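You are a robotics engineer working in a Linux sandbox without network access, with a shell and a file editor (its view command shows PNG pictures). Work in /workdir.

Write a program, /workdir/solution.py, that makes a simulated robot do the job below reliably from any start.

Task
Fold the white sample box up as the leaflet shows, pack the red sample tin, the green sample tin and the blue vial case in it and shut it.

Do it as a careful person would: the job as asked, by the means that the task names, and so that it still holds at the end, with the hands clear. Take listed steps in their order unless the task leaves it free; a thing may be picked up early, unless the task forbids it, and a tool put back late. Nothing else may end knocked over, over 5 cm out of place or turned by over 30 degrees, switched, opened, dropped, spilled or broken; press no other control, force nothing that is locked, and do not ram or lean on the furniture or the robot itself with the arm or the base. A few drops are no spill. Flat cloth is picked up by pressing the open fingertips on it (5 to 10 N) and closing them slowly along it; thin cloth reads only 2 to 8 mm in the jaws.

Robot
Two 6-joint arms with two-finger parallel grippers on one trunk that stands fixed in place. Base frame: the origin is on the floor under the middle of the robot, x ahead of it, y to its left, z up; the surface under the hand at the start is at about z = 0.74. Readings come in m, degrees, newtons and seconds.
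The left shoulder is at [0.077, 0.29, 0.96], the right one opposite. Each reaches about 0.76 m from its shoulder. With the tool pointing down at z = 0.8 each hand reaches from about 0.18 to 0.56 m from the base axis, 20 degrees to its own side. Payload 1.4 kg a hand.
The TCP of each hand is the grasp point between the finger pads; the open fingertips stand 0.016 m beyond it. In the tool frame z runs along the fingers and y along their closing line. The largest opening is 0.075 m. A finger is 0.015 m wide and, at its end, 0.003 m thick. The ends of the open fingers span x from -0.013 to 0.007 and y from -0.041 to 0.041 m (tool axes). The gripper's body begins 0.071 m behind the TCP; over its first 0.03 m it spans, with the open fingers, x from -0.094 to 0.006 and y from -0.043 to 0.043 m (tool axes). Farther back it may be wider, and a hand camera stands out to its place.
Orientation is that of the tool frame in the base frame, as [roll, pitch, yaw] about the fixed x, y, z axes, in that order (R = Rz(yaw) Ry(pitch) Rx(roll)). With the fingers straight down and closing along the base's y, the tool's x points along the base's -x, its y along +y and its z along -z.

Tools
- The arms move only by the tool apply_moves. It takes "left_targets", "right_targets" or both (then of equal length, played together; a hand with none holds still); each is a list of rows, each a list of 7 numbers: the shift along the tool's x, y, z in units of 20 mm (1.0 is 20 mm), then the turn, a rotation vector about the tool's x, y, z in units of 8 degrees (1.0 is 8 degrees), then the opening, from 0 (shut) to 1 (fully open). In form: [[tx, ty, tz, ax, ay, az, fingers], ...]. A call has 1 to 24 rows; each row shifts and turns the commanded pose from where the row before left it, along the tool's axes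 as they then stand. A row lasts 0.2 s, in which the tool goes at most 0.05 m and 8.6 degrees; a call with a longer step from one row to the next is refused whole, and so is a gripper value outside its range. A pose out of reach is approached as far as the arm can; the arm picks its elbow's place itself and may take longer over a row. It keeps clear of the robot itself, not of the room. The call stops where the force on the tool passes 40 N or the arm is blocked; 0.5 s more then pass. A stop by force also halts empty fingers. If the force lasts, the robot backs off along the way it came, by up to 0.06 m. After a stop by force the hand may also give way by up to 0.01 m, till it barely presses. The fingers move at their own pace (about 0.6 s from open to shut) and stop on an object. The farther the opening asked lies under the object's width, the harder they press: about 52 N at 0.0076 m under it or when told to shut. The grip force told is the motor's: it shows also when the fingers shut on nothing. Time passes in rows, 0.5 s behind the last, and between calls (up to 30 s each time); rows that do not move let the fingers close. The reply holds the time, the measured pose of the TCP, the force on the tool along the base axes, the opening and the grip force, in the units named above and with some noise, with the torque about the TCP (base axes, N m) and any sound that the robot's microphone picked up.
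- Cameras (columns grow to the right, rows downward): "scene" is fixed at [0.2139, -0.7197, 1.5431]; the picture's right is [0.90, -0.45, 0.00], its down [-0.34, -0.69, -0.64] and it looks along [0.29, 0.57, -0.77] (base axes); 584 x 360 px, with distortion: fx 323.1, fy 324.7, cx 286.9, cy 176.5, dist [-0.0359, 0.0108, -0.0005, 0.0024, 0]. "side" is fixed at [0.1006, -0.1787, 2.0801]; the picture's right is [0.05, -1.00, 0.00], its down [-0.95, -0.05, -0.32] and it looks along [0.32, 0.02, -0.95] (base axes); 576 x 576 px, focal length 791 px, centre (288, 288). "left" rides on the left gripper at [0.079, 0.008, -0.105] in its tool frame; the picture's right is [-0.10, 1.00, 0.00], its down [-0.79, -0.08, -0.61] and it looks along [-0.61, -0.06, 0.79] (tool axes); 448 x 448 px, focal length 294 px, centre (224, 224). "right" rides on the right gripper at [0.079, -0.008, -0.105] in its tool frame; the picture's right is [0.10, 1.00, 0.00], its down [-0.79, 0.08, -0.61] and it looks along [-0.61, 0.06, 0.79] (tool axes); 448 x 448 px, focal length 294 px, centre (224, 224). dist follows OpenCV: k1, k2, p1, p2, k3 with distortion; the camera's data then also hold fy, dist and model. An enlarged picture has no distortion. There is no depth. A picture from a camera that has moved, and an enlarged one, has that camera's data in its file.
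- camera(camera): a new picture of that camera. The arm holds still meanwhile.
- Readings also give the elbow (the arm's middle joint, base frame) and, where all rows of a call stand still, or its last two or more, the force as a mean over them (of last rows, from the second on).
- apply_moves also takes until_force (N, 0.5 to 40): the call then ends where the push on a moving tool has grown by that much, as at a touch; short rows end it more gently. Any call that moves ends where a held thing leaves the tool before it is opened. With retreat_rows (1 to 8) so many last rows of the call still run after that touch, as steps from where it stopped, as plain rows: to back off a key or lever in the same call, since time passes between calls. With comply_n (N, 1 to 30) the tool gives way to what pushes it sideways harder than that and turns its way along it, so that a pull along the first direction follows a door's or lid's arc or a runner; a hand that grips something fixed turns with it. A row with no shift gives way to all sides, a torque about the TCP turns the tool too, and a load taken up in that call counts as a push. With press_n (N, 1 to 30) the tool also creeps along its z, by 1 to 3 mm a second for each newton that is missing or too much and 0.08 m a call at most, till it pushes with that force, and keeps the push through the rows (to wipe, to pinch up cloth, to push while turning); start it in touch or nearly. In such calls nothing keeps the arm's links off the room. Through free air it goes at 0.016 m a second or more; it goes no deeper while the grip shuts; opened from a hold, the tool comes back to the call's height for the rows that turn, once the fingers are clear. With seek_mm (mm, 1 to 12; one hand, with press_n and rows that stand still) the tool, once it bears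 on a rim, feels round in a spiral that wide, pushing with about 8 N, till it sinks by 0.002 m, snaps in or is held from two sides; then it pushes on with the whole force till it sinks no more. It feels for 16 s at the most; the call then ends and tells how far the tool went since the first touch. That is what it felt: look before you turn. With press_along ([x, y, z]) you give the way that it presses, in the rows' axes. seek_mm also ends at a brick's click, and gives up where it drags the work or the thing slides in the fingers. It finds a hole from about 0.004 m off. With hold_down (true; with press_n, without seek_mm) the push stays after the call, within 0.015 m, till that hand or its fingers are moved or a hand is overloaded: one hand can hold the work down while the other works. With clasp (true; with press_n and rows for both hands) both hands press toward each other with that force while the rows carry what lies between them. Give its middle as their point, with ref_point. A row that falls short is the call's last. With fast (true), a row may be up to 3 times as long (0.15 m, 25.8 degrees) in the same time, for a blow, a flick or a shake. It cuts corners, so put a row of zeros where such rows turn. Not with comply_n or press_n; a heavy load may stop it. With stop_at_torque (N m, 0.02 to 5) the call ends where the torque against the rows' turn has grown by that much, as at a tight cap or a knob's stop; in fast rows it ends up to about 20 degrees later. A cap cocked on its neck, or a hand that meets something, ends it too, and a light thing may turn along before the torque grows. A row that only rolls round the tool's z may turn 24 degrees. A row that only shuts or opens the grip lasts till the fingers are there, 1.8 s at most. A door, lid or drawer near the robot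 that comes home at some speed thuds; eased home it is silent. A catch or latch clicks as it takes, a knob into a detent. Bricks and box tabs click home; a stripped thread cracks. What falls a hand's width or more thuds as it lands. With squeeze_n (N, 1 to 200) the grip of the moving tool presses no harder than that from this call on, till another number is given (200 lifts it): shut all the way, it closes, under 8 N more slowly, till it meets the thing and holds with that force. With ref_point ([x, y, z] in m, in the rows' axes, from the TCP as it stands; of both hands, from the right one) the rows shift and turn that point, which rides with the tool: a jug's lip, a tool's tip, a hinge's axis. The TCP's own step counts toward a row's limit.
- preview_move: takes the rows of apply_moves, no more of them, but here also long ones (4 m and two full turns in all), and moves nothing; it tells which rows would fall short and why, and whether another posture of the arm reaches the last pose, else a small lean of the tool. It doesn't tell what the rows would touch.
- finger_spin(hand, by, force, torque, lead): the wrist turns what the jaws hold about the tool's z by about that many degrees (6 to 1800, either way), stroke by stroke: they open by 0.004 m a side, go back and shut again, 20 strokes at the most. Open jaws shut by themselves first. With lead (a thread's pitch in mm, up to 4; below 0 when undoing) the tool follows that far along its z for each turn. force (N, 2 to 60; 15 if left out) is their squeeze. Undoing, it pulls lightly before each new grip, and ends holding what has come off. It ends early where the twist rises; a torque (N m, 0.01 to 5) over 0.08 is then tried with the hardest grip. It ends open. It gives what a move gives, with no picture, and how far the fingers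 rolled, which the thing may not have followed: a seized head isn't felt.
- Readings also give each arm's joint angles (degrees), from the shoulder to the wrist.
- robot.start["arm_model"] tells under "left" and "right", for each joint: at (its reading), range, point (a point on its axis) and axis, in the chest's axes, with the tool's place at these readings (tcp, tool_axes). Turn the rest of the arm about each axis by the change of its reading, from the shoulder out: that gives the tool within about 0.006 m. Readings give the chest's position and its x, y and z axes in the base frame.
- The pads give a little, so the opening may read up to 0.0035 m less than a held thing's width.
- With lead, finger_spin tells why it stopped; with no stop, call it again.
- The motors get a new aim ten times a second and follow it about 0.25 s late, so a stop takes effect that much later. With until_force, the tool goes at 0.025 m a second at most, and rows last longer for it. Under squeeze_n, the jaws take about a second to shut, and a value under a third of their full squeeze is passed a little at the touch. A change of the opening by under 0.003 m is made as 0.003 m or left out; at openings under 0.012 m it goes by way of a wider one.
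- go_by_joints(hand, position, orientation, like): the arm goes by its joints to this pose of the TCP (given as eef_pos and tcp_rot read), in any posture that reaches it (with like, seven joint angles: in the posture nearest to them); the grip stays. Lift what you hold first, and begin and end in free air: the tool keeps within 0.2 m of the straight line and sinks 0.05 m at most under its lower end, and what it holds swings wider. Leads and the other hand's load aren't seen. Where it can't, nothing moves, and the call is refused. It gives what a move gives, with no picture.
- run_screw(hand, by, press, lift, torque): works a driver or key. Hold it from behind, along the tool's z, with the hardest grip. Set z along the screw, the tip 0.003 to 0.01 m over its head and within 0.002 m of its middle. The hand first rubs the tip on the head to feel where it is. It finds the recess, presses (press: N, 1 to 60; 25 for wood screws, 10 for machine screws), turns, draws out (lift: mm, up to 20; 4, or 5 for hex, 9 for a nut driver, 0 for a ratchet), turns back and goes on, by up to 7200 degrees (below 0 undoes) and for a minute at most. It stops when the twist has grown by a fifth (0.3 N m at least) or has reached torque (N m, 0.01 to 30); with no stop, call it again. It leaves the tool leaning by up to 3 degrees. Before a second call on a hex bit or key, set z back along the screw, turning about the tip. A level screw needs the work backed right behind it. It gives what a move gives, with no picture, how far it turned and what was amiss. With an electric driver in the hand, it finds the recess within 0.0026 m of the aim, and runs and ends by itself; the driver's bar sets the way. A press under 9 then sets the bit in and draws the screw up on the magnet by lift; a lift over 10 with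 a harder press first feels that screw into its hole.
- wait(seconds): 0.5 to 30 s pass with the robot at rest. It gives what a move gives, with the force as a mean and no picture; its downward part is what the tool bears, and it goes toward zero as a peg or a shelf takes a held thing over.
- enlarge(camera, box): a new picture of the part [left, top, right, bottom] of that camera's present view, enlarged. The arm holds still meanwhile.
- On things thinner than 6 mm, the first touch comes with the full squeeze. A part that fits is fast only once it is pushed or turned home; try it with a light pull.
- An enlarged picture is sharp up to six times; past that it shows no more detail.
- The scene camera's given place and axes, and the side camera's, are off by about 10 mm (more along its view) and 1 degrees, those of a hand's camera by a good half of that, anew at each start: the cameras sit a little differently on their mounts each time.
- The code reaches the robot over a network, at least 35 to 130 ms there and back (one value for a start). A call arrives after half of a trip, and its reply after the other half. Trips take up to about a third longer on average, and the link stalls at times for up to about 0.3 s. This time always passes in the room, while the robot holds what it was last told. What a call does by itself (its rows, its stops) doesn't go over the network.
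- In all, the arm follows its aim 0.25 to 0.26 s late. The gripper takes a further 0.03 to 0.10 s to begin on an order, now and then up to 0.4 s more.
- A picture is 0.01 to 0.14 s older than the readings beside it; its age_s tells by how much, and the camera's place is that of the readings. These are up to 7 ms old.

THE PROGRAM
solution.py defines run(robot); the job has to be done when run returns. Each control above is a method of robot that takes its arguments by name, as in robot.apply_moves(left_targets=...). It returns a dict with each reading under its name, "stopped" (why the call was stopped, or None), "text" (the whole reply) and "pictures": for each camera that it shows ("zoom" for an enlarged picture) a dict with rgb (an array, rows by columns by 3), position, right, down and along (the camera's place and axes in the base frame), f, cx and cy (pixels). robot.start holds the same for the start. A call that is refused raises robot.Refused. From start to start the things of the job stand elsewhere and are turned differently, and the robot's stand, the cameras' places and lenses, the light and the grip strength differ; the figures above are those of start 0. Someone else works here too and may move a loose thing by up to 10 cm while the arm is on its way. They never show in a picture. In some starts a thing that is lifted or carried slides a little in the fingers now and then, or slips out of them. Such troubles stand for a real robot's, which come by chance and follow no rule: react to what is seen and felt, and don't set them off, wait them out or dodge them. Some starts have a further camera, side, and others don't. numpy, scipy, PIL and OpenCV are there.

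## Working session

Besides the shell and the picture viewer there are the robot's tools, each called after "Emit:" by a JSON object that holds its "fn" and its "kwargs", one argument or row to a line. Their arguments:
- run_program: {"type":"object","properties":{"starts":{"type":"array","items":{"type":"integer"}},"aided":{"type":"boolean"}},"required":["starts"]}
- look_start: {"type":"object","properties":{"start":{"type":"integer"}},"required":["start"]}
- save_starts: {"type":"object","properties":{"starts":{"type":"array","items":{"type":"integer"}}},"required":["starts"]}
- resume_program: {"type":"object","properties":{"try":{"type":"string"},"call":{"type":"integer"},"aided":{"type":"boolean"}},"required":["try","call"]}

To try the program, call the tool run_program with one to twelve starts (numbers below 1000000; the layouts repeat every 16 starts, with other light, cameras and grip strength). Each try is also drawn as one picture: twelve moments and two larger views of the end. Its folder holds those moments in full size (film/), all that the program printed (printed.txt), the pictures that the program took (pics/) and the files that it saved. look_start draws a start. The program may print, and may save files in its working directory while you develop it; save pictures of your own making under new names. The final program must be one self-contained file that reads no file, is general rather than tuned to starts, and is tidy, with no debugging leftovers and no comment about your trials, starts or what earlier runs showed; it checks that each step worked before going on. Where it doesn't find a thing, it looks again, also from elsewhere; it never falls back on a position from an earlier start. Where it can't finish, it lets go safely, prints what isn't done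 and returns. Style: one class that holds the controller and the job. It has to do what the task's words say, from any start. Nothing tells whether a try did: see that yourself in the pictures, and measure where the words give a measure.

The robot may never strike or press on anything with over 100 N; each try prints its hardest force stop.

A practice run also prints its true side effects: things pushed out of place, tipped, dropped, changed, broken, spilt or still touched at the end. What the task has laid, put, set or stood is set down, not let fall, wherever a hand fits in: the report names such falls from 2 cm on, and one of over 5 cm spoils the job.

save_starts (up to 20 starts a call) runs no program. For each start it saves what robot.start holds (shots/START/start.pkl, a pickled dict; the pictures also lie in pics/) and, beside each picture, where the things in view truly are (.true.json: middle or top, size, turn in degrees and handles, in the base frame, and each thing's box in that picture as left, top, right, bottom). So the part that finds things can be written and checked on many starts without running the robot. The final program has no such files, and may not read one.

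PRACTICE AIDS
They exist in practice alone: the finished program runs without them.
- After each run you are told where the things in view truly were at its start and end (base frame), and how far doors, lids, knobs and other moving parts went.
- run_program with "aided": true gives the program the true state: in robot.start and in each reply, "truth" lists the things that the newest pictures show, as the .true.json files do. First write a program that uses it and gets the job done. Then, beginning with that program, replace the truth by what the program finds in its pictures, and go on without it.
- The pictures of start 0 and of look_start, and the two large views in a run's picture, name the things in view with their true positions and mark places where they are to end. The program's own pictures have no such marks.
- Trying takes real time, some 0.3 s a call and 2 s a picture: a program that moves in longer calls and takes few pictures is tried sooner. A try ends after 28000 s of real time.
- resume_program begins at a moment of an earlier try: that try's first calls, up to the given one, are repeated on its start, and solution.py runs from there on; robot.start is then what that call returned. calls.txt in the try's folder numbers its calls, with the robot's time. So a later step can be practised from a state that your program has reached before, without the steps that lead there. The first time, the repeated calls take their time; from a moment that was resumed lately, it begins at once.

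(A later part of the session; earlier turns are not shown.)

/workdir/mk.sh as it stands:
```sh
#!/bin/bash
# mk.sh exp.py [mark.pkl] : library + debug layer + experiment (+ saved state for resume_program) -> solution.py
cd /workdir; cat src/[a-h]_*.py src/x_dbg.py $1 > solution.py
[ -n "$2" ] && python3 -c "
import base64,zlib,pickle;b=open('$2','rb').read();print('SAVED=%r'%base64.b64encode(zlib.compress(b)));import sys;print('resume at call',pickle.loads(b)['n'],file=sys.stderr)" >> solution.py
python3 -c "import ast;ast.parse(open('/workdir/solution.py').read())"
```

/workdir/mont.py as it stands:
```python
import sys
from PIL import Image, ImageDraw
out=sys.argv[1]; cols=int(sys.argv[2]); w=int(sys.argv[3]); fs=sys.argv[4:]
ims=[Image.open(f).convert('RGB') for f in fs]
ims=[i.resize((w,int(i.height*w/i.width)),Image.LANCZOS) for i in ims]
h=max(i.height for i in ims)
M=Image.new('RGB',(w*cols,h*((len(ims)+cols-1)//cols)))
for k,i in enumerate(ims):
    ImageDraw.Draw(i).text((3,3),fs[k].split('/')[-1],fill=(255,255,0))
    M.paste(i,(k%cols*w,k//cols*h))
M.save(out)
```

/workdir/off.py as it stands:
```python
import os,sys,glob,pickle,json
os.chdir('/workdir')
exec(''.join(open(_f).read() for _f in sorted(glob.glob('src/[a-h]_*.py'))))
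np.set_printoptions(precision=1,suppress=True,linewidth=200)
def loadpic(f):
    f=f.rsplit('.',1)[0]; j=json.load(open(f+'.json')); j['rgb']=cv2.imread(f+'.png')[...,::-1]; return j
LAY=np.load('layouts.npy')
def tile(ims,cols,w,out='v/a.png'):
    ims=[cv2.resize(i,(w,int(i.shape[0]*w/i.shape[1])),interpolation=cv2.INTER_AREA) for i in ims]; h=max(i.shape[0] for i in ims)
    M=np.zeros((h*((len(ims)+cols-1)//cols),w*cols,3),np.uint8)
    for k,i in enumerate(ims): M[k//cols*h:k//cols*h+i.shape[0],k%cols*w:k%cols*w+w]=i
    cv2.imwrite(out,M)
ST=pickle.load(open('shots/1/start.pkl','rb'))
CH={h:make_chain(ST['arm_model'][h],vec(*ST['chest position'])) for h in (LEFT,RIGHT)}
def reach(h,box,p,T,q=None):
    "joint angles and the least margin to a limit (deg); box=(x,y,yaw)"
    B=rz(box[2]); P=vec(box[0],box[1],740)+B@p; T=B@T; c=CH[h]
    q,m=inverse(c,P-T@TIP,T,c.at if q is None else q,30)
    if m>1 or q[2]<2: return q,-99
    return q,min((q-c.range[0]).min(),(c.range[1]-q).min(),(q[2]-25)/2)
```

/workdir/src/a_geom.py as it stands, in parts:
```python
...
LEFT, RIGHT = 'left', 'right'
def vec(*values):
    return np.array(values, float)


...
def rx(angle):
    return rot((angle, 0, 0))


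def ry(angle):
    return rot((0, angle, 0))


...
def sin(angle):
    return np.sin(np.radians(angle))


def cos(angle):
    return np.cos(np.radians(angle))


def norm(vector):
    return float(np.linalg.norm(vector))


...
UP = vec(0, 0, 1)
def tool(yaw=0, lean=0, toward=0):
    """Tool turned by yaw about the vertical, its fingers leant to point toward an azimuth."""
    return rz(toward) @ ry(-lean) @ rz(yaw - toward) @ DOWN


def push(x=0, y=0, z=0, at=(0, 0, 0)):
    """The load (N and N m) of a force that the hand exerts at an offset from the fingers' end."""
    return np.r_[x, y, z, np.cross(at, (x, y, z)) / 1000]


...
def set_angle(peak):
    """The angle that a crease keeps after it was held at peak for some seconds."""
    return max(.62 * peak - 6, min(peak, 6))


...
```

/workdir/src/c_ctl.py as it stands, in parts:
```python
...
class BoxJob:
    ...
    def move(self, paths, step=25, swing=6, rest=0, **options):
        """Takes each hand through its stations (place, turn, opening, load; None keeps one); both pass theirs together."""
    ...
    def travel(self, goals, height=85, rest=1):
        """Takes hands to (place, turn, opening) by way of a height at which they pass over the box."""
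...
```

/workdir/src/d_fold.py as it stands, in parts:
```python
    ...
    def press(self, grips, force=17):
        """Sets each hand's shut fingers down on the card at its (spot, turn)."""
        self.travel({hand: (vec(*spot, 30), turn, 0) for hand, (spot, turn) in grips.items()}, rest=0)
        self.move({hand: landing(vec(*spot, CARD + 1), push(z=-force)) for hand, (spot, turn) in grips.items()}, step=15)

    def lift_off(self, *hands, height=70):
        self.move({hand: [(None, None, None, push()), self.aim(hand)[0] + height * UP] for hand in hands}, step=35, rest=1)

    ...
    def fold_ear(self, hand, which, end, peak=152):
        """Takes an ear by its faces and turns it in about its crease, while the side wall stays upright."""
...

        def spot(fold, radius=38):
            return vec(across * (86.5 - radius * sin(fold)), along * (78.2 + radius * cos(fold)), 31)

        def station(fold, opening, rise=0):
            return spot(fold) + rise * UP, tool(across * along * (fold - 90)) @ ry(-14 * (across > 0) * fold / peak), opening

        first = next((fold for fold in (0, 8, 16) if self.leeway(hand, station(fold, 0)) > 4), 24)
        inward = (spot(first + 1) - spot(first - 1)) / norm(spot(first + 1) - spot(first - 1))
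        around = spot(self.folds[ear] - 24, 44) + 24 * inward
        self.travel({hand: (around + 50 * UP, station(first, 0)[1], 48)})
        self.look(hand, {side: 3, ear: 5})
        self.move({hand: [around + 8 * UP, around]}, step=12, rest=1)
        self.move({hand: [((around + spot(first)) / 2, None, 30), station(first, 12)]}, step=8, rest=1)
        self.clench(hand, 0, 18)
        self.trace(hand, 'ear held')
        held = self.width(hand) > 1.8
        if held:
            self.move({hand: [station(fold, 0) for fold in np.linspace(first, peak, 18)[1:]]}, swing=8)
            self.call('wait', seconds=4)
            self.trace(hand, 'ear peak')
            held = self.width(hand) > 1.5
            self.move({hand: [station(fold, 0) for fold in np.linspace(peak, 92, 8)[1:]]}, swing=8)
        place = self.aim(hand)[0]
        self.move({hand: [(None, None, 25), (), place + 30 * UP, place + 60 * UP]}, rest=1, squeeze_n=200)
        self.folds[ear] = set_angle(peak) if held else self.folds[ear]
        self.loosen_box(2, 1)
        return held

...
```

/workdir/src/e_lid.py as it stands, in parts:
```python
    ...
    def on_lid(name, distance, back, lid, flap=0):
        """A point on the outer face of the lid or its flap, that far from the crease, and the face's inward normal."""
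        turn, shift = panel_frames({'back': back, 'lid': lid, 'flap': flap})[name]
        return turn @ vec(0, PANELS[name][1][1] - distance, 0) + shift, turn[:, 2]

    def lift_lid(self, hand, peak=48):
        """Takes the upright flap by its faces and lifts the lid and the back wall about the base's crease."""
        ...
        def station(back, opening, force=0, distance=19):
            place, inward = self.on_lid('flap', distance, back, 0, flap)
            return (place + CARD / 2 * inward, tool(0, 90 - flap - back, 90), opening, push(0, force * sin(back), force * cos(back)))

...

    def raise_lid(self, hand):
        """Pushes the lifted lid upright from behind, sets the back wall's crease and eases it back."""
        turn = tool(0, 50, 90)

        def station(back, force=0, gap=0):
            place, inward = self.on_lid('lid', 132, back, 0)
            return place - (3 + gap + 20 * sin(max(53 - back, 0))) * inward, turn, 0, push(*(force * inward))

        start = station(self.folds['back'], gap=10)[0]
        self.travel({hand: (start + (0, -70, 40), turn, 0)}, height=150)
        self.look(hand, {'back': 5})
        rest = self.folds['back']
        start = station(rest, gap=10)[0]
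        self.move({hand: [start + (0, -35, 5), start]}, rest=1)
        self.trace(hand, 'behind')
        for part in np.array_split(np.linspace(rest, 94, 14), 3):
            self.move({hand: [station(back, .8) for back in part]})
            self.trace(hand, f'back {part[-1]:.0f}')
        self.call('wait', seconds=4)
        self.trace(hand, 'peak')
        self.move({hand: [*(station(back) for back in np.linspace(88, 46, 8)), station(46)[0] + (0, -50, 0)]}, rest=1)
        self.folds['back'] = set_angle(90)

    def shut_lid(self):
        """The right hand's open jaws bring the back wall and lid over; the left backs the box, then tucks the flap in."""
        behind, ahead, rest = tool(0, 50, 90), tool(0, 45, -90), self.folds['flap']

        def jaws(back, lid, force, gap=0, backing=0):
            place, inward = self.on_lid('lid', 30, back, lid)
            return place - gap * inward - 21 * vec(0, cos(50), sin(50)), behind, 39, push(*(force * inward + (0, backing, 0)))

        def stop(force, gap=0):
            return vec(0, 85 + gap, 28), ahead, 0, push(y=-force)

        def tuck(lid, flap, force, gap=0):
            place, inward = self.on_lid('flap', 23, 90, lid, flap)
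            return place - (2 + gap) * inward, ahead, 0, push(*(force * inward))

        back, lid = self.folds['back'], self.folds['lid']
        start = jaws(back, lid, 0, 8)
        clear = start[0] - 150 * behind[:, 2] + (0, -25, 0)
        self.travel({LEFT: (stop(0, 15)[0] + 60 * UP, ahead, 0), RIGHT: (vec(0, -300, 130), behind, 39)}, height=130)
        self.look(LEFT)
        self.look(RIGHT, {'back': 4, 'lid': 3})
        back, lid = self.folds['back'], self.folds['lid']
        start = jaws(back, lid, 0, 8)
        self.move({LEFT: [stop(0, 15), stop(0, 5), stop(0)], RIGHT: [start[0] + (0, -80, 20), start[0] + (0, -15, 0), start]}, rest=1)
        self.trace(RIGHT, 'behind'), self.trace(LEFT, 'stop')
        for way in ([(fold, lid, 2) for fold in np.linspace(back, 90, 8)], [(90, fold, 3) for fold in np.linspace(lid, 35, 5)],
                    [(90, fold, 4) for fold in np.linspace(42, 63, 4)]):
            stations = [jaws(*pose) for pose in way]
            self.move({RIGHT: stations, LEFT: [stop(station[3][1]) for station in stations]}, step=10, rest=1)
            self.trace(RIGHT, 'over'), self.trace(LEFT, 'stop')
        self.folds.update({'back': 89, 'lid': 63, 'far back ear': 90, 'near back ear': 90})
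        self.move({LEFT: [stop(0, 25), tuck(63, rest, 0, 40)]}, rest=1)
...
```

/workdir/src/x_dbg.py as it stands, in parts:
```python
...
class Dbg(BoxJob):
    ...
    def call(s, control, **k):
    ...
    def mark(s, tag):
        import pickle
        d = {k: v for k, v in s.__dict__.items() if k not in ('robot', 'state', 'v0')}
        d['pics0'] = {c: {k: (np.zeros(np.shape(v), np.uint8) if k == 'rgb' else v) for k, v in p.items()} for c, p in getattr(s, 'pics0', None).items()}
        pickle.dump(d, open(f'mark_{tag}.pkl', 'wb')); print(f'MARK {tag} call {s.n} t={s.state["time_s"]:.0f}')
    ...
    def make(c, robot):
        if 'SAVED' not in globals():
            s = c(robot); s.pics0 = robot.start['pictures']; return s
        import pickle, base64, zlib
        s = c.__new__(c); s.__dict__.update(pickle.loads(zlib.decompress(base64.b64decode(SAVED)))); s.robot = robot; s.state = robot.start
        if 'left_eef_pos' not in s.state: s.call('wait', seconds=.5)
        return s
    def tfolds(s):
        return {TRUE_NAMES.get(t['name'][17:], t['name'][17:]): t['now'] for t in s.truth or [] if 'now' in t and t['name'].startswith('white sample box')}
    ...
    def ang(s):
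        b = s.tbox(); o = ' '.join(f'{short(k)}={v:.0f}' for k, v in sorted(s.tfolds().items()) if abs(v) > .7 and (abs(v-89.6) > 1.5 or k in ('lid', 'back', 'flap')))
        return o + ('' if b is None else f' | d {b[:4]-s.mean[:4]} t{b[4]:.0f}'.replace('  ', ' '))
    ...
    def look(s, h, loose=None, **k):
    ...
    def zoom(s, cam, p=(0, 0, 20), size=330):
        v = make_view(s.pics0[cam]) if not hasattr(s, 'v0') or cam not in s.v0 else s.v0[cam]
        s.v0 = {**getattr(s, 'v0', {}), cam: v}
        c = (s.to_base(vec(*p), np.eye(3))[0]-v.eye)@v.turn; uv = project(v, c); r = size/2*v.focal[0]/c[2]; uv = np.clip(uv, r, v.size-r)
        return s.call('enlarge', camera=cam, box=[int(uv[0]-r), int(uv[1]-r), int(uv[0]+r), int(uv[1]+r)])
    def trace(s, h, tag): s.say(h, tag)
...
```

View /workdir/v/a.png

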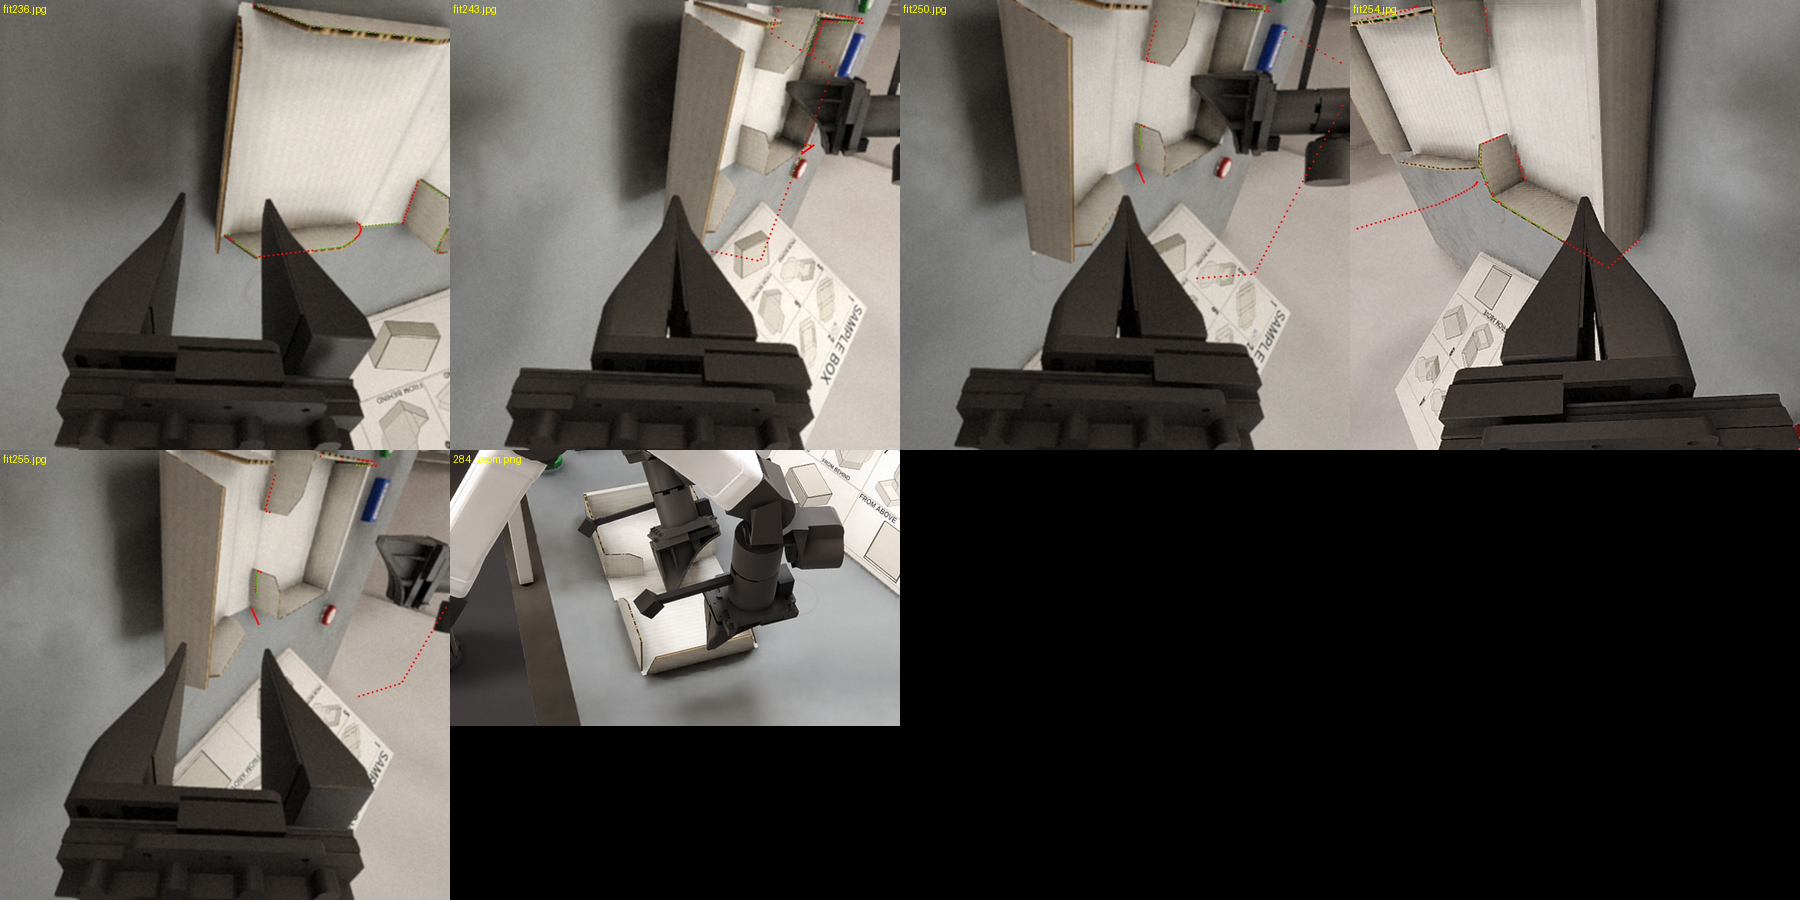

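```bash
cd /workdir
python3 - <<'E'
p='src/d_fold.py'; s=open(p).read()
s=s.replace('''        inward = (spot(first + 1) - spot(first - 1)) / norm(spot(first + 1) - spot(first - 1))
        around = spot(self.folds[ear] - 24, 44) + 24 * inward
''','''        inward = (spot(first + 1) - spot(first - 1)) / norm(spot(first + 1) - spot(first - 1))
        around = spot(self.folds[ear] - 24, 44) + 24 * inward
        if self.folds[ear] > first:
            first = self.folds[ear]
            around = spot(first)
''')
s=s.replace("for fold in np.linspace(peak, 92, 8)[1:]]}, swing=8)","for fold in np.linspace(peak, set_angle(peak) + 3, 8)[1:]]}, swing=8)")
open(p,'w').write(s)
p='src/e_lid.py'; s=open(p).read()
s=s.replace("push(0, force * sin(back), force * cos(back)))","push(*(force * rx(-back) @ vec(0, -3, 1))))")
open(p,'w').write(s)
E
cat > exp/i3.py <<'E'


def run(robot):
    s = Dbg.make(robot); R = RIGHT; L = LEFT
    s.folds.update(s.tfolds())
    s.lift_off(L); s.travel({L: (vec(0, 45, 90), tool(0, 30, -70), 0)}); s.look(L)
    s.press({L: ((0, 45), tool(0, 30, -70))})
    for which in ('far', 'near'):
        print(s.fold_ear(R, which, 'back', 160)); s.look(R, {which + ' back ear': 5}); print(s.ang())
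    s.mark('ears')
    print(s.lift_lid(R)); s.mark('lifted')
    s.raise_lid(R); s.look(R, {'back': 5, 'lid': 4}); print(s.ang())
    s.lift_off(L); s.zoom('scene', (0, -80, 60), 450)
    s.folds.update(s.tfolds())
    s.mark('raised')
    if s.tfolds().get('back', 0) < 35: return
    s.shut_lid()
    s.call('wait', seconds=3); s.look(L, {'lid': 3}); print(s.ang())
    s.zoom('scene', (0, -0, 40), 350)
    s.mark('shut')
E
./mk.sh exp/i3.py runs/057_start15/mark_flap.pkl
cat > /tmp/t.py <<'E'
exec(open('/workdir/off.py').read())
for box in ((389,-16,2),(400,-60,0),(385,-40,0),(400,-100,0)):
  for h,along in ((RIGHT,-1),(LEFT,1)):
    for across in (1,-1):
        o=[]
        for fold in (0,16,75,120,152,160):
            p=vec(across * (86.5 - 38 * sin(fold)), along * (78.2 + 38 * cos(fold)), 31); T=tool(across * along * (fold - 90)) @ ry(-14 * (across > 0) * fold / 160)
            o.append(round(reach(h,box,p,T)[1]))
        print(box,h,across,o)
E
python3 /tmp/t.py
```

```text
(389, -16, 2) right 1 [23, 23, 28, 28, 23, 18]
(389, -16, 2) right -1 [4, 21, 40, 36, 37, 38]
(389, -16, 2) left 1 [21, 21, 26, 25, 20, 11]
(389, -16, 2) left -1 [-8, 10, 38, 33, 33, 33]
(400, -60, 0) right 1 [25, 26, 30, 30, 26, 22]
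(400, -60, 0) right -1 [11, 27, 42, 39, 40, 41]
(400, -60, 0) left 1 [9, 11, 18, 16, 7, 1]
(400, -60, 0) left -1 [-10, 8, 32, 25, 25, 26]
(385, -40, 0) right 1 [26, 27, 31, 31, 27, 19]
(385, -40, 0) right -1 [5, 22, 43, 39, 40, 40]
(385, -40, 0) left 1 [17, 18, 24, 22, 16, 11]
(385, -40, 0) left -1 [-9, 9, 36, 30, 30, 31]
(400, -100, 0) right 1 [28, 28, 33, 33, 30, 27]
(400, -100, 0) right -1 [19, 35, 44, 42, 44, 44]
(400, -100, 0) left 1 [-99, -99, 10, 7, -99, -99]
(400, -100, 0) left -1 [-15, 3, 27, 18, 17, 18]resume at call 229
```

Emit:
{"fn": "resume_program", "kwargs": {
  "try": "057_start15",
  "call": 229,
  "aided": true
}}

```text
start 15: the program ran to its end; ended at 597 s after 43 calls; force stops 0; side effects: none; picture: runs/060_start15/film.png
truly, at the start (base frame, m): white sample box middle [0.353, -0.045, 0.741], turned -172.0 degrees; red sample tin middle [0.588, 0.24, 0.75], turned 145.0 degrees; white sample box inside top [0.353, -0.047, 0.743], turned -172.0 degrees; green sample tin middle [0.267, 0.242, 0.75], turned -108.0 degrees; blue vial case middle [0.358, 0.295, 0.75], turned -3.0 degrees; white sample box right side middle [0.243, -0.061, 0.741], turned to 0.0 degrees (shut 90.0, open 0.0); white sample box right front ear middle [0.228, 0.045, 0.741], turned to -0.0 degrees (shut 90.0, open 0.0); white sample box front wall middle [0.338, 0.06, 0.741], turned to -0.0 degrees (shut 90.0, open 0.0); white sample box wall top middle [0.334, 0.088, 0.741], turned to -0.0 degrees (shut 90.0, open 0.0); white sample box inner wall middle [0.33, 0.115, 0.741], turned to 0.0 degrees (shut 90.0, open 0.0); white sample box right back ear middle [0.258, -0.166, 0.741], turned to 0.0 degrees (shut 90.0, open 0.0);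 white sample box back wall middle [0.368, -0.15, 0.741], turned to -0.0 degrees (shut 90.0, open 0.0); white sample box left side middle [0.463, -0.029, 0.741], turned to 0.0 degrees (shut 90.0, open 0.0); white sample box left front ear middle [0.447, 0.077, 0.741], turned to -0.0 degrees (shut 90.0, open 0.0); white sample box left back ear middle [0.478, -0.134, 0.741], turned to 0.0 degrees (shut 90.0, open 0.0); white sample box right lid wing middle [0.283, -0.268, 0.741], turned to 0.0 degrees (shut 90.0, open 0.0)
truly, at the end (base frame, m): white sample box middle [0.388, -0.003, 0.741], turned 180.0 degrees; red sample tin middle [0.588, 0.24, 0.75], turned 145.0 degrees; white sample box inside top [0.388, -0.005, 0.743], turned 180.0 degrees; green sample tin middle [0.267, 0.242, 0.75], turned -108.0 degrees; blue vial case middle [0.358, 0.295, 0.75], turned -3.0 degrees; white sample box lid flap middle [0.386, -0.26, 0.854], turned to 75.3 degrees (shut 90.0, open 0.0); white sample box wall top middle [0.388, 0.075, 0.79], turned to 93.3 degrees (shut 90.0, open 0.0); white sample box inner wall middle [0.388, 0.071, 0.766], turned to 85.9 degrees (shut 90.0, open 0.0); white sample box front wall middle [0.388, 0.079, 0.766], turned to 89.4 degrees (shut 90.0, open 0.0); white sample box left front ear middle [0.446, 0.075, 0.766], turned to 89.6 degrees (shut 90.0, open 0.0); white sample box right front ear middle [0.331, 0.075, 0.766], turned to 89.6 degrees (shut 90.0, open 0.0); white sample box left side middle [0.475, -0.004, 0.766], turned to 89.6 degrees (shut 90.0, open 0.0); white sample box right side middle [0.302, -0.003, 0.766], turned to 90.3 degrees (shut 90.0, open 0.0); white sample box lid middle [0.387, -0.196, 0.8], turned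 to -1.4 degrees (shut 90.0, open 0.0); white sample box left lid wing middle [0.465, -0.191, 0.818], turned to 100.6 degrees (shut 90.0, open 0.0); white sample box right lid wing middle [0.307, -0.19, 0.818], turned to 97.8 degrees (shut 90.0, open 0.0)
truly, parts that move: white sample box right side turns from 90 (shut) to 0 (open) degrees: 0 at the start, 0 to 90.3 on the way, 90.3 at the end; white sample box right front ear turns from 90 (shut) to 0 (open) degrees: -0 at the start, -0 to 89.6 on the way, 89.6 at the end; white sample box front wall turns from 90 (shut) to 0 (open) degrees: -0 at the start, -0 to 89.5 on the way, 89.4 at the end; white sample box wall top turns from 90 (shut) to 0 (open) degrees: -0 at the start, -0 to 93.3 on the way, 93.3 at the end; white sample box inner wall turns from 90 (shut) to 0 (open) degrees: 0 at the start, 0 to 89.3 on the way, 85.9 at the end; white sample box right back ear turns from 90 (shut) to 0 (open) degrees: 0 at the start, 0 to 160.3 on the way, 93.9 at the end; white sample box back wall turns from 90 (shut) to 0 (open) degrees: -0 at the start, -1.2 to 78.5 on the way, 35 at the end; white sample box left side turns from 90 (shut) to 0 (open) degrees: 0 at the start, 0 to 91.6 on the way, 89.6 at the end

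241 ear peak r [ 68.5 -39.5  34.5] e [-5.   3.   3.5] r [0.7 1.1 1.7] F [-4.9 -3.9  0.7] w 2.7 g 20 back=-1 fbe=156 fs=91 fw=101 nbe=74 top=92 | d [1.8 8.5 5.3 0.9] t4
True
244 look r ok 60 / 77 dp [ 1.5 -1.1  0.1] dr [-0.1 -0.   0.3] fbe=93
back=-1 fbe=91 fw=101 nbe=74 nw=98 top=92 | d [1.7 7.6 0.3 0.2] t0
246 look r ok 89 / 123 dp [ 0.3 -0.6 -0.2] dr [ 0.1  0.1 -0. ] ns=90 nbe=74
249 ear held r [-50.5 -84.7  29.6] e [-0.2  3.3 -1.5] r [ 0.8 -0.5 -0.4] F [-0.4  0.6  0.7] w 2.7 g 22 back=-1 fbe=91 fw=101 nbe=74 nw=98 top=92 | d [3. 8. 0.3 1.3] t1
251 ear peak r [-73.6 -37.8  29.3] e [-0.1  4.7 -1.7] r [ 0.9 -0.4 -0.1] F [ 1.9  4.2 -2. ] w 2.3 g 23 fbe=91 fw=101 nbe=160 nw=98 top=92 | d [3. 8. 0.3 1.3] t0
True
254 look r ok 96 / 129 dp [-1.6 -2.4 -0.3] dr [-0.1  0.  -0.4] nbe=93
back=-1 fbe=91 fw=101 inner=87 nbe=94 nw=98 top=93 | d [2. 6. 0.3 0.9] t1
MARK ears call 254 t=562
256 look r ok 67 / 99 dp [0.8 1.  1.2] dr [ 0.2 -0.2  0.1] flap=76
258 flap held r [  -0.6 -288.    17.8] e [-0.6 -0.1 -2.1] r [ 0.1  0.3 -0.4] F [ 0.6 -1.   2.8] w 2.7 g 22 fbe=91 fw=101 flap=76 inner=87 nbe=94 nw=98 top=93 | d [2.1 7.2 1.3 0.9] t1
259 lifted r [   1.  -216.3  173.5] e [  1.  -10.2   6.4] r [-1.7 -0.2  0.3] F [-3.7 -4.5 -1.6] w 2.7 g 22 fbe=91 fw=101 flap=78 inner=87 lid=13 nbe=94 nw=98 top=93 | d [2.1 8.2 9.3 0.9] t7
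True
MARK lifted call 261 t=577
263 look r BAD 54 / 223 dp [-0.  -0.  -0.1] dr [-0.  0.  0.] back=24
264 behind r [  -5.2 -260.5   48.4] e [-5.2 -3.5 -3.8] r [-0.4  0.9  0.4] F [ 2.4 -3.1 -1.5] w 0.0 g 35 fbe=91 fw=101 flap=76 inner=86 nw=98 top=93 | d [2.1 9.2 8.3 0.9] t6
265 back 45 r [  -0.6 -217.5  125. ] e [-0.6 -3.6 -0.3] r [-0.3 -0.2  0.4] F [ 3.4 -3.  -0.3] w 0.0 g 35 fbe=91 fw=101 flap=75 inner=86 lid=12 nw=98 top=93 | d [ 2.1 10.2 8.3 0.9] t6
266 back 72 r [  -0.3 -143.2  170.2] e [-0.3 -2.5 -2.4] r [-0.6  0.2  0.3] F [ 4.  -1.7 -0.6] w 0.0 g 35 fbe=91 fw=101 flap=75 inner=86 lid=13 nw=98 top=93 | d [ 2.1 10.2 8.3 0.9] t6
267 back 94 r [ -2.9 -74.4 182.4] e [-2.9 -0.9  0.1] r [0.1 0.3 1. ] F [ 4.6 -0.6  0.9] w 0.0 g 35 back=77 fw=101 flap=75 inner=86 lid=11 nw=98 top=93 | d [ 2.1 10.2 8.3 0.9] t6
268 peak r [ -1.3 -73.6 182.5] e [-1.3 -0.1  0.1] r [0.1 0.3 0.4] F [ 5.4 -1.7 -0.1] w 0.0 g 35 back=78 fw=101 flap=75 inner=86 lid=10 nw=98 top=93 | d [ 1.1 11.2 8.3 0.9] t6
270 look r BAD 24 / 79 dp [-0. -0. -0.] dr [-0.  0.  0.] back=50 lid=0
back=35 fbe=91 fw=101 flap=75 inner=86 nbe=94 top=93 | d [ 1.1 11.2 8.3 0.9] t6
MARK raised call 272 t=597
```

```bash
cd /workdir
cat > exp/i3.py <<'E'


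def run(robot):
    s = Dbg.make(robot); R = RIGHT; L = LEFT
    s.folds.update(s.tfolds())
    s.lift_off(L); s.travel({L: (vec(0, 5, 90), tool(0, 30, -70), 0)}); s.look(L)
    s.press({L: ((0, 5), tool(0, 30, -70))})
    print(s.lift_lid(R)); s.mark('lifted')
    s.raise_lid(R); s.look(R, {'back': 5, 'lid': 4}); print(s.ang())
    s.lift_off(L); s.zoom('scene', (0, -80, 60), 450)
    s.folds.update(s.tfolds())
    s.mark('raised')
    if s.tfolds().get('back', 0) < 35: return
    s.shut_lid()
    s.call('wait', seconds=3); s.look(L, {'lid': 3}); print(s.ang())
    s.zoom('scene', (0, -0, 40), 350)
    s.mark('shut')
E
./mk.sh exp/i3.py runs/060_start15/mark_ears.pkl
```

```text
resume at call 254
```

Emit:
{"fn": "resume_program", "kwargs": {
  "try": "060_start15",
  "call": 254,
  "aided": true
}}

```text
start 15: the program ran to its end; ended at 605 s after 23 calls; force stops 0; side effects: none; picture: runs/061_start15/film.png
truly, at the start (base frame, m): white sample box middle [0.353, -0.045, 0.741], turned -172.0 degrees; red sample tin middle [0.588, 0.24, 0.75], turned 145.0 degrees; white sample box inside top [0.353, -0.047, 0.743], turned -172.0 degrees; green sample tin middle [0.267, 0.242, 0.75], turned -108.0 degrees; blue vial case middle [0.358, 0.295, 0.75], turned -3.0 degrees; white sample box right side middle [0.243, -0.061, 0.741], turned to 0.0 degrees (shut 90.0, open 0.0); white sample box right front ear middle [0.228, 0.045, 0.741], turned to -0.0 degrees (shut 90.0, open 0.0); white sample box front wall middle [0.338, 0.06, 0.741], turned to -0.0 degrees (shut 90.0, open 0.0); white sample box wall top middle [0.334, 0.088, 0.741], turned to -0.0 degrees (shut 90.0, open 0.0); white sample box inner wall middle [0.33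, 0.115, 0.741], turned to 0.0 degrees (shut 90.0, open 0.0); white sample box right back ear middle [0.258, -0.166, 0.741], turned to 0.0 degrees (shut 90.0, open 0.0); white sample box back wall middle [0.368, -0.15, 0.741], turned to -0.0 degrees (shut 90.0, open 0.0); white sample box left side middle [0.463, -0.029, 0.741], turned to 0.0 degrees (shut 90.0, open 0.0); white sample box left front ear middle [0.447, 0.077, 0.741], turned to -0.0 degrees (shut 90.0, open 0.0); white sample box left back ear middle [0.478, -0.134, 0.741], turned to 0.0 degrees (shut 90.0, open 0.0); white sample box right lid wing middle [0.283, -0.268, 0.741], turned to 0.0 degrees (shut 90.0, open 0.0)
truly, at the end (base frame, m): white sample box middle [0.389, -0.012, 0.741], turned 180.0 degrees; red sample tin middle [0.588, 0.24, 0.75], turned 145.0 degrees; white sample box inside top [0.389, -0.014, 0.743], turned 180.0 degrees; green sample tin middle [0.267, 0.242, 0.75], turned -108.0 degrees; blue vial case middle [0.358, 0.295, 0.75], turned -3.0 degrees; white sample box lid flap middle [0.389, -0.245, 0.885], turned to 75.6 degrees (shut 90.0, open 0.0); white sample box wall top middle [0.389, 0.066, 0.79], turned to 91.6 degrees (shut 90.0, open 0.0); white sample box inner wall middle [0.389, 0.062, 0.766], turned to 87.6 degrees (shut 90.0, open 0.0); white sample box front wall middle [0.389, 0.069, 0.766], turned to 89.4 degrees (shut 90.0, open 0.0); white sample box right side middle [0.303, -0.012, 0.766], turned to 90.3 degrees (shut 90.0, open 0.0); white sample box right front ear middle [0.332, 0.066, 0.766], turned to 89.6 degrees (shut 90.0, open 0.0); white sample box left front ear middle [0.446, 0.066, 0.766], turned to 89.6 degrees (shut 90.0, open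 0.0); white sample box left side middle [0.476, -0.012, 0.766], turned to 89.6 degrees (shut 90.0, open 0.0); white sample box lid middle [0.389, -0.193, 0.819], turned to 0.1 degrees (shut 90.0, open 0.0); white sample box right back ear middle [0.33, -0.089, 0.766], turned to 93.9 degrees (shut 90.0, open 0.0); white sample box left back ear middle [0.448, -0.09, 0.766], turned to 91.2 degrees (shut 90.0, open 0.0)
truly, parts that move: white sample box right side turns from 90 (shut) to 0 (open) degrees: 0 at the start, 0 to 90.3 on the way, 90.3 at the end; white sample box right front ear turns from 90 (shut) to 0 (open) degrees: -0 at the start, -0 to 89.6 on the way, 89.6 at the end; white sample box front wall turns from 90 (shut) to 0 (open) degrees: -0 at the start, -0 to 89.5 on the way, 89.4 at the end; white sample box wall top turns from 90 (shut) to 0 (open) degrees: -0 at the start, -0 to 93.1 on the way, 91.6 at the end; white sample box inner wall turns from 90 (shut) to 0 (open) degrees: 0 at the start, 0 to 89.3 on the way, 87.6 at the end; white sample box right back ear turns from 90 (shut) to 0 (open) degrees: 0 at the start, 0 to 160.3 on the way, 93.9 at the end; white sample box back wall turns from 90 (shut) to 0 (open) degrees: -0 at the start, -1.2 to 86.2 on the way, 38 at the end; white sample box left side turns from 90 (shut) to 0 (open) degrees: 0 at the start, 0 to 91.6 on the way, 89.6 at the end
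257 look l ok 73 / 122 dp [-0.3 -0.3  0.4] dr [ 0.   0.1 -0.1] 
261 look r ok 58 / 98 dp [1.1 0.9 0.7] dr [ 0.3 -0.3  0.1] flap=76
263 flap held r [  -1.2 -289.1   17.7] e [-1.2 -1.1 -2.2] r [ 0.1  0.3 -0.4] F [-0.3 -1.3  3.3] w 2.7 g 21 fbe=91 fw=101 flap=75 inner=88 nbe=94 nw=98 top=92 | d [ 2.1 6.7 -0.7 0.8] t0
264 lifted r [   0.3 -208.3  166. ] e [ 0.4 -2.3 -1.1] r [ 0.4 -0.2  0. ] F [-2.6 -1.5 -3.4] w 2.7 g 22 back=39 fbe=91 fw=101 flap=72 inner=88 lid=12 nbe=94 top=92 | d [ 2.1 6.7 -0.7 0.8] t0
True
MARK lifted call 266 t=586
268 look r BAD 22 / 86 dp [-0. -0. -0.] dr [-0.  0.  0.] back=24
269 behind r [  -4.2 -261.5   48. ] e [-4.2 -4.4 -4.2] r [-0.5  1.   0.6] F [ 2.9 -4.1 -1.4] w 0.0 g 35 flap=76 inner=88 lid=2 nbe=94 nw=98 top=92 | d [ 2.1 6.7 -0.7 0.8] t0
270 back 45 r [  -1.5 -215.4  122.7] e [-1.5 -1.5 -2.6] r [-0.2  0.3  0.7] F [ 3.5 -1.7 -1.4] w 0.0 g 35 fw=101 flap=76 inner=88 lid=10 nbe=94 top=92 | d [ 2.1 6.7 -0.7 0.8] t0
271 back 72 r [  -1.2 -144.   169. ] e [-1.2 -3.3 -3.7] r [-0.6 -0.1  0.6] F [ 4.6 -2.5 -0.2] w 0.0 g 35 back=63 flap=76 inner=88 lid=11 nbe=94 top=92 | d [ 2.1 6.7 -0.7 0.8] t0
272 back 94 r [ -2.9 -73.8 182.8] e [-2.9 -0.4  0.5] r [0.4 0.2 1.1] F [ 5.1 -1.2 -0.7] w 0.0 g 35 back=85 flap=76 inner=88 lid=11 nbe=94 top=92 | d [ 2.1 6.7 -0.7 0.8] t0
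273 peak r [ -1.6 -73.5 182.7] e [-1.6 -0.   0.4] r [0.2 0.3 0.6] F [ 4.9 -2.   0.6] w 0.0 g 35 back=86 flap=76 inner=88 lid=10 nbe=94 top=92 | d [ 2.1 6.7 -0.7 0.8] t0
275 look r BAD 11 / 80 dp [-0. -0. -0.] dr [-0.  0.  0.] back=50 lid=-0
back=38 fbe=91 flap=76 inner=88 nbe=94 top=92 | d [ 2.1 6.7 -0.7 0.8] t0
MARK raised call 277 t=605
```

```bash
cd /workdir; python3 - <<'E'
p='src/e_lid.py'; s=open(p).read()
i=s.index('    def raise_lid'); j=s.index('    def shut_lid')
s=s[:i]+'''    def raise_lid(self, hand):
        """Pushes the lifted lid over the upright from behind, sets both its creases and eases it back."""
        turn = tool(0, 50, 90)

        def station(angle, force=0, gap=0):
            place, inward = self.on_lid('lid', 130, min(angle, 90), max(angle - 90, 0))
            return place - (3 + gap + 20 * sin(max(53 - angle, 0))) * inward, turn, 0, push(*(force * inward))

        rest = self.folds['back']
        start = station(rest, gap=10)[0]
        self.travel({hand: (start + (0, -60, 30), turn, 0)}, height=130)
        self.move({hand: [start + (0, -35, 5), start, *(station(angle, .8) for angle in np.linspace(rest, 120, 18))]})
        self.call('wait', seconds=4)
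        self.trace(hand, 'peak')
        self.move({hand: [*(station(angle) for angle in np.linspace(114, 48, 10)), station(48)[0] + (0, -50, 0)]}, rest=1)
        self.folds.update(back=43, lid=12)

'''+s[j:]
s=s.replace('''        back, lid = self.folds['back'], self.folds['lid']
        start = jaws(back, lid, 0, 8)
        clear = start[0] - 150 * behind[:, 2] + (0, -25, 0)
        self.travel({LEFT: (stop(0, 15)[0] + 60 * UP, ahead, 0), RIGHT: (vec(0, -300, 130), behind, 39)}, height=130)
        self.look(LEFT)
        self.look(RIGHT, {'back': 4, 'lid': 3})
''','''        self.travel({LEFT: (stop(0, 15)[0] + 60 * UP, ahead, 0)})
        self.look(LEFT, {'back': 4, 'lid': 3})
        self.move({RIGHT: [(vec(0, -260, 90), behind, 39), vec(0, -230, 60)]}, rest=1)
        self.look(RIGHT, {'back': 4, 'lid': 3})
''')
s=s.replace("RIGHT: [start[0] + (0, -80, 20), start[0] + (0, -15, 0), start]}","RIGHT: [start[0] + (0, -40, 5), start[0] + (0, -15, 0), start]}")
open(p,'w').write(s)
E
cat > exp/i4.py <<'E'


def run(robot):
    s = Dbg.make(robot); R = RIGHT; L = LEFT
    s.raise_lid(R); s.look(R, {'back': 5, 'lid': 4}); print(s.ang())
    s.lift_off(L); s.zoom('scene', (0, -80, 60), 450); print(s.ang())
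    s.folds.update(s.tfolds())
    s.mark('raised')
    s.shut_lid()
    s.call('wait', seconds=3); s.look(L, {'lid': 3}); print(s.ang())
    s.zoom('scene', (0, -0, 40), 350)
    s.mark('shut')
E
./mk.sh exp/i4.py runs/061_start15/mark_lifted.pkl
```

```text
resume at call 266
```

Emit:
{"fn": "resume_program", "kwargs": {
  "try": "061_start15",
  "call": 266,
  "aided": true
}}

```text
start 15: the program ran to its end; ended at 641 s after 29 calls; force stops 0; side effects: shipper lid is still touched; picture: runs/062_start15/film.png
truly, at the start (base frame, m): white sample box middle [0.353, -0.045, 0.741], turned -172.0 degrees; red sample tin middle [0.588, 0.24, 0.75], turned 145.0 degrees; white sample box inside top [0.353, -0.047, 0.743], turned -172.0 degrees; green sample tin middle [0.267, 0.242, 0.75], turned -108.0 degrees; blue vial case middle [0.358, 0.295, 0.75], turned -3.0 degrees; white sample box right side middle [0.243, -0.061, 0.741], turned to 0.0 degrees (shut 90.0, open 0.0); white sample box right front ear middle [0.228, 0.045, 0.741], turned to -0.0 degrees (shut 90.0, open 0.0); white sample box front wall middle [0.338, 0.06, 0.741], turned to -0.0 degrees (shut 90.0, open 0.0); white sample box wall top middle [0.334, 0.088, 0.741], turned to -0.0 degrees (shut 90.0, open 0.0); white sample box inner wall middle [0.33, 0.115, 0.741], turned to 0.0 degrees (shut 90.0, open 0.0); white sample box right back ear middle [0.258, -0.166, 0.741], turned to 0.0 degrees (shut 90.0, open 0.0); white sample box back wall middle [0.368, -0.15, 0.741], turned to -0.0 degrees (shut 90.0, open 0.0); white sample box left side middle [0.463, -0.029, 0.741], turned to 0.0 degrees (shut 90.0, open 0.0); white sample box left front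 ear middle [0.447, 0.077, 0.741], turned to -0.0 degrees (shut 90.0, open 0.0); white sample box left back ear middle [0.478, -0.134, 0.741], turned to 0.0 degrees (shut 90.0, open 0.0); white sample box right lid wing middle [0.283, -0.268, 0.741], turned to 0.0 degrees (shut 90.0, open 0.0)
truly, at the end (base frame, m): white sample box middle [0.389, -0.004, 0.741], turned -180.0 degrees; red sample tin middle [0.588, 0.24, 0.75], turned 145.0 degrees; white sample box inside top [0.389, -0.006, 0.743], turned -180.0 degrees; green sample tin middle [0.267, 0.242, 0.75], turned -108.0 degrees; blue vial case middle [0.358, 0.295, 0.75], turned -3.0 degrees; white sample box lid middle [0.39, -0.113, 0.858], turned to 37.3 degrees (shut 90.0, open 0.0); white sample box back wall middle [0.39, -0.101, 0.761], turned to 53.7 degrees (shut 90.0, open 0.0); white sample box wall top middle [0.389, 0.074, 0.79], turned to 91.5 degrees (shut 90.0, open 0.0); white sample box left lid wing middle [0.468, -0.094, 0.86], turned to 100.5 degrees (shut 90.0, open 0.0); white sample box right lid wing middle [0.31, -0.095, 0.86], turned to 97.8 degrees (shut 90.0, open 0.0); white sample box left back ear middle [0.449, -0.082, 0.766], turned to 91.2 degrees (shut 90.0, open 0.0); white sample box lid flap middle [0.39, -0.092, 0.938], turned to 76.1 degrees (shut 90.0, open 0.0); white sample box right back ear middle [0.331, -0.081, 0.766], turned to 93.7 degrees (shut 90.0, open 0.0); white sample box inner wall middle [0.389, 0.07, 0.766], turned to 87.7 degrees (shut 90.0, open 0.0); white sample box front wall middle [0.389, 0.078, 0.766], turned to 89.4 degrees (shut 90.0, open 0.0); white sample box right front ear middle [0.332, 0.074, 0.766], turned to 89.6 degrees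 (shut 90.0, open 0.0)
truly, parts that move: white sample box right side turns from 90 (shut) to 0 (open) degrees: 0 at the start, 0 to 90.3 on the way, 90.3 at the end; white sample box right front ear turns from 90 (shut) to 0 (open) degrees: -0 at the start, -0 to 89.6 on the way, 89.6 at the end; white sample box front wall turns from 90 (shut) to 0 (open) degrees: -0 at the start, -0 to 89.5 on the way, 89.4 at the end; white sample box wall top turns from 90 (shut) to 0 (open) degrees: -0 at the start, -0 to 93.1 on the way, 91.5 at the end; white sample box inner wall turns from 90 (shut) to 0 (open) degrees: 0 at the start, 0 to 87.7 on the way, 87.7 at the end; white sample box right back ear turns from 90 (shut) to 0 (open) degrees: 0 at the start, 0 to 93.9 on the way, 93.7 at the end; white sample box back wall turns from 90 (shut) to 0 (open) degrees: -0 at the start, -1.1 to 90.6 on the way, 53.7 at the end; white sample box left side turns from 90 (shut) to 0 (open) degrees: 0 at the start, 0 to 89.6 on the way, 89.5 at the end
0.5 0.2] F [-0.1 -3.   5.3] w 39.1 g 2 back=91 fbe=93 fw=101 flap=76 inner=88 lid=55 nbe=94 nw=98 top=92 | d [ 3.1 3.1 -0.6 0.8] t0
281 stop l [ 0.1 81.8 28.1] e [ 0.2 -3.2  0.1] r [-0.4 -0.1 -0. ] F [-2.8  2.9  0.8] w 0.0 g 40 back=91 fbe=93 fw=101 flap=76 inner=88 lid=55 nbe=94 nw=98 top=92 | d [ 3.1 3.1 -0.6 0.8] t0
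283 look l BAD 3 / 18 dp [ 0.   0.1 -0.1] dr [0. 0. 0.] lid=63 flap=76
MARK over call 283 t=618
284 touch l [ -3.9  74.7 103.8] e [-3.9  2.5 -1. ] r [-0.   0.8 -0.2] F [-0.   0.5  3. ] w 0.0 g 40 back=91 fbe=93 fw=101 flap=80 inner=88 lid=56 nbe=94 nw=98 top=92 | d [ 3.1 3.1 -0.6 0.8] t0
285 tuck l [-3.4 58.5 90.9] e [-3.4 -5.2  0.9] r [-0.7  0.1 -0.6] F [-0.4  1.4  3. ] w 0.0 g 40 back=91 fbe=93 fw=101 flap=94 inner=88 lid=52 nbe=94 nw=98 top=92 | d [ 2.1 11.1 -0.6 0.8] t0
285 tuck r [ -1.  -64.2  51.8] e [-1.   4.2  3.8] r [1.5 0.1 0.6] F [-1.  -2.5  4.1] w 39.1 g 0 back=91 fbe=93 fw=101 flap=94 inner=88 lid=52 nbe=94 nw=98 top=92 | d [ 2.1 11.1 -0.6 0.8] t0
286 tuck l [-1.9 58.9 72.3] e [-1.9 -8.8  5.5] r [-1.6  0.  -1. ] F [-0.1 -0.2  1.4] w 0.0 g 40 back=91 fbe=93 fw=101 flap=83 inner=88 lid=54 nbe=94 nw=98 top=92 | d [ 2.1 12.1 -0.6 0.8] t0
286 tuck r [ -1.1 -62.3  50.5] e [-1.   4.1  6.8] r [2.1 0.2 0.6] F [-0.  -4.3  6.2] w 39.5 g 3 back=91 fbe=93 fw=101 flap=83 inner=88 lid=54 nbe=94 nw=98 top=92 | d [ 2.1 12.1 -0.6 0.8] t0
287 tuck l [-3.9 63.9 53.1] e [-3.9 -6.7  1.9] r [-1.7  0.1 -0.9] F [ 0.9 -1.5  1.4] w 0.0 g 40 back=91 fbe=93 fw=101 flap=76 inner=88 lid=56 nbe=94 nw=98 top=92 | d [ 2.1 13.1 -0.6 0.8] t0
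287 tuck r [ -1.4 -61.6  49. ] e [-1.4  4.1  8.4] r [2.2 0.2 0.5] F [ 0.4 -3.4  7.5] w 39.5 g 3 back=91 fbe=93 fw=101 flap=76 inner=88 lid=56 nbe=94 nw=98 top=92 | d [ 2.1 13.1 -0.6 0.8] t0
288 above l [-1.4 60.5 94.7] e [-1.3  5.5 -5.3] r [ 1.1  0.2 -0. ] F [-5.1  3.6 -0.3] w 0.0 g 40 back=90 fbe=92 fw=101 flap=100 inner=88 lid=48 nbe=94 nw=98 top=92 | d [ 2.1 13.1 -0.6 0.8] t0
289 pressed l [-7.2 71.7 34.3] e [ -7.2  14.7 -15.7] r [ 3.8  1.1 -0.1] F [-0.5  0.6  8.4] w 0.0 g 40 back=85 fbe=91 flap=95 inner=88 lid=67 nbe=94 nw=98 top=92 | d [ 2.1 13.1 -0.6 0.8] t0
291 pressed l [-6.8 71.6 33.6] e [ -6.8  14.6 -16.4] r [ 3.8  1.  -0.2] F [0.  0.  8.2] w 0.0 g 40 back=85 fbe=91 flap=95 inner=88 lid=67 nbe=94 nw=98 top=92 | d [ 2.1 13.1 -0.6 0.8] t0
294 look l BAD 24 / 37 dp [ 0.   0.  -0.1] dr [0. 0. 0.] lid=90
back=54 fbe=91 fw=100 flap=76 inner=88 lid=37 nbe=94 nw=98 top=92 | d [ 2.1 15.1 -0.6 0.8] t0
MARK shut call 295 t=640
```

```bash
cd /workdir; head -18 runs/062_start15/printed.txt | cut -c1-200; python3 mont.py v/a.png 4 450 $(ls runs/062_start15/fit*.jpg | tail -5) $(ls runs/062_start15/pics/*zoom.png)
```

```text
269 peak r [ -2.3 -23.2 164.9] e [-2.3 -2.7 -0.4] r [0.1 1.  0.5] F [ 0.2 -1.8  2.7] w 0.0 g 35 back=91 fw=101 flap=76 inner=88 lid=26 nbe=94 nw=98 top=92 | d [ 2.1 6.7 -0.7 0.8] t0
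271 look r ok 39 / 50 dp [ 1.4 -0.3 -0.4] dr [-0.  -0.4 -0.1] back=41 lid=11
back=43 fbe=91 fw=101 flap=76 inner=88 lid=11 nbe=94 top=92 | d [ 2.2 6.8 -0.7 0.8] t0
back=43 fbe=91 flap=76 inner=88 lid=11 nbe=94 top=92 | d [ 2.2 6.8 -0.7 0.8] t0
MARK raised call 273 t=604
275 look l ok 97 / 164 dp [-0.5 -0.2  0.9] dr [-0.3 -0.1 -0.2] back=41 lid=12
277 look r BAD 14 / 48 dp [-0.1 -0.  -0. ] dr [-0.  0.  0.] back=41 lid=12
278 behind r [  -1.6 -159.7   32.1] e [-1.6 -2.2 -4. ] r [-0.3  0.3  0.6] F [ 4.3 -1.5 -1.9] w 39.1 g 0 back=42 fbe=91 fw=101 inner=88 lid=11 nbe=94 nw=98 top=92 | d [ 2.1 6.1 -0.6 0.8] t0
278 stop l [-2.8 85.3 27.7] e [-2.8  0.3 -0.3] r [-0.1  0.6 -0.1] F [-3.8  0.6  2.2] w 0.0 g 40 back=42 fbe=91 fw=101 inner=88 lid=11 nbe=94 nw=98 top=92 | d [ 2.1 6.1 -0.6 0.8] t0
279 over r [ -1.9 -89.6  64.5] e [-1.9  0.9  0.4] r [1.1 0.4 0.6] F [ 3.1 -2.6 -0.9] w 38.8 g 0 back=90 fbe=91 fw=101 inner=88 lid=15 nbe=94 nw=98 top=92 | d [ 3.1 3.1 -0.6 0.8] t0
279 stop l [-0.3 82.2 28. ] e [-0.3 -2.8 -0. ] r [-0.3 -0.1 -0. ] F [-2.8  2.   1.2] w 0.0 g 40 back=90 fbe=91 fw=101 inner=88 lid=15 nbe=94 nw=98 top=92 | d [ 3.1 3.1 -0.6 0.8] t0
280 over r [ -1.  -82.1  60.2] e [-1.  -3.   0.4] r [0.5 0.4 0.1] F [-0.2 -4.   4.7] w 38.8 g 0 back=91 fbe=92 fw=101 inner=88 lid=28 nbe=94 nw=98 top=92 | d [ 3.1 3.1 -0.6 0.8] t0
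280 stop l [ 0.1 81.6 28.2] e [ 0.1 -3.4  0.2] r [-0.5 -0.1 -0. ] F [-2.4  3.7  1.3] w 0.0 g 40 back=91 fbe=92 fw=101 inner=88 lid=28 nbe=94 nw=98 top=92 | d [ 3.1 3.1 -0.6 0.8] t0
281 over r [ -1.2 -71.9  50.5] e [-1.2 -2.8  1.1] r [0.4 0.5 0.2] F [-0.1 -3.   5.3] w 39.1 g 2 back=91 fbe=93 fw=101 flap=76 inner=88 lid=55 nbe=94 nw=98 top=92 | d [ 3.1 3.1 -0.6 0.8] t0
281 stop l [ 0.1 81.8 28.1] e [ 0.2 -3.2  0.1] r [-0.4 -0.1 -0. ] F [-2.8  2.9  0.8] w 0.0 g 40 back=91 fbe=93 fw=101 flap=76 inner=88 lid=55 nbe=94 nw=98 top=92 | d [ 3.1 3.1 -0.6 0.8] t0
283 look l BAD 3 / 18 dp [ 0.   0.1 -0.1] dr [0. 0. 0.] lid=63 flap=76
MARK over call 283 t=618
284 touch l [ -3.9  74.7 103.8] e [-3.9  2.5 -1. ] r [-0.   0.8 -0.2] F [-0.   0.5  3. ] w 0.0 g 40 back=91 fbe=93 fw=101 flap=80 inner=88 lid=56 nbe=94 nw=98 top=92 | d [ 3.1 3.1 -0.6 0.8] t0
```

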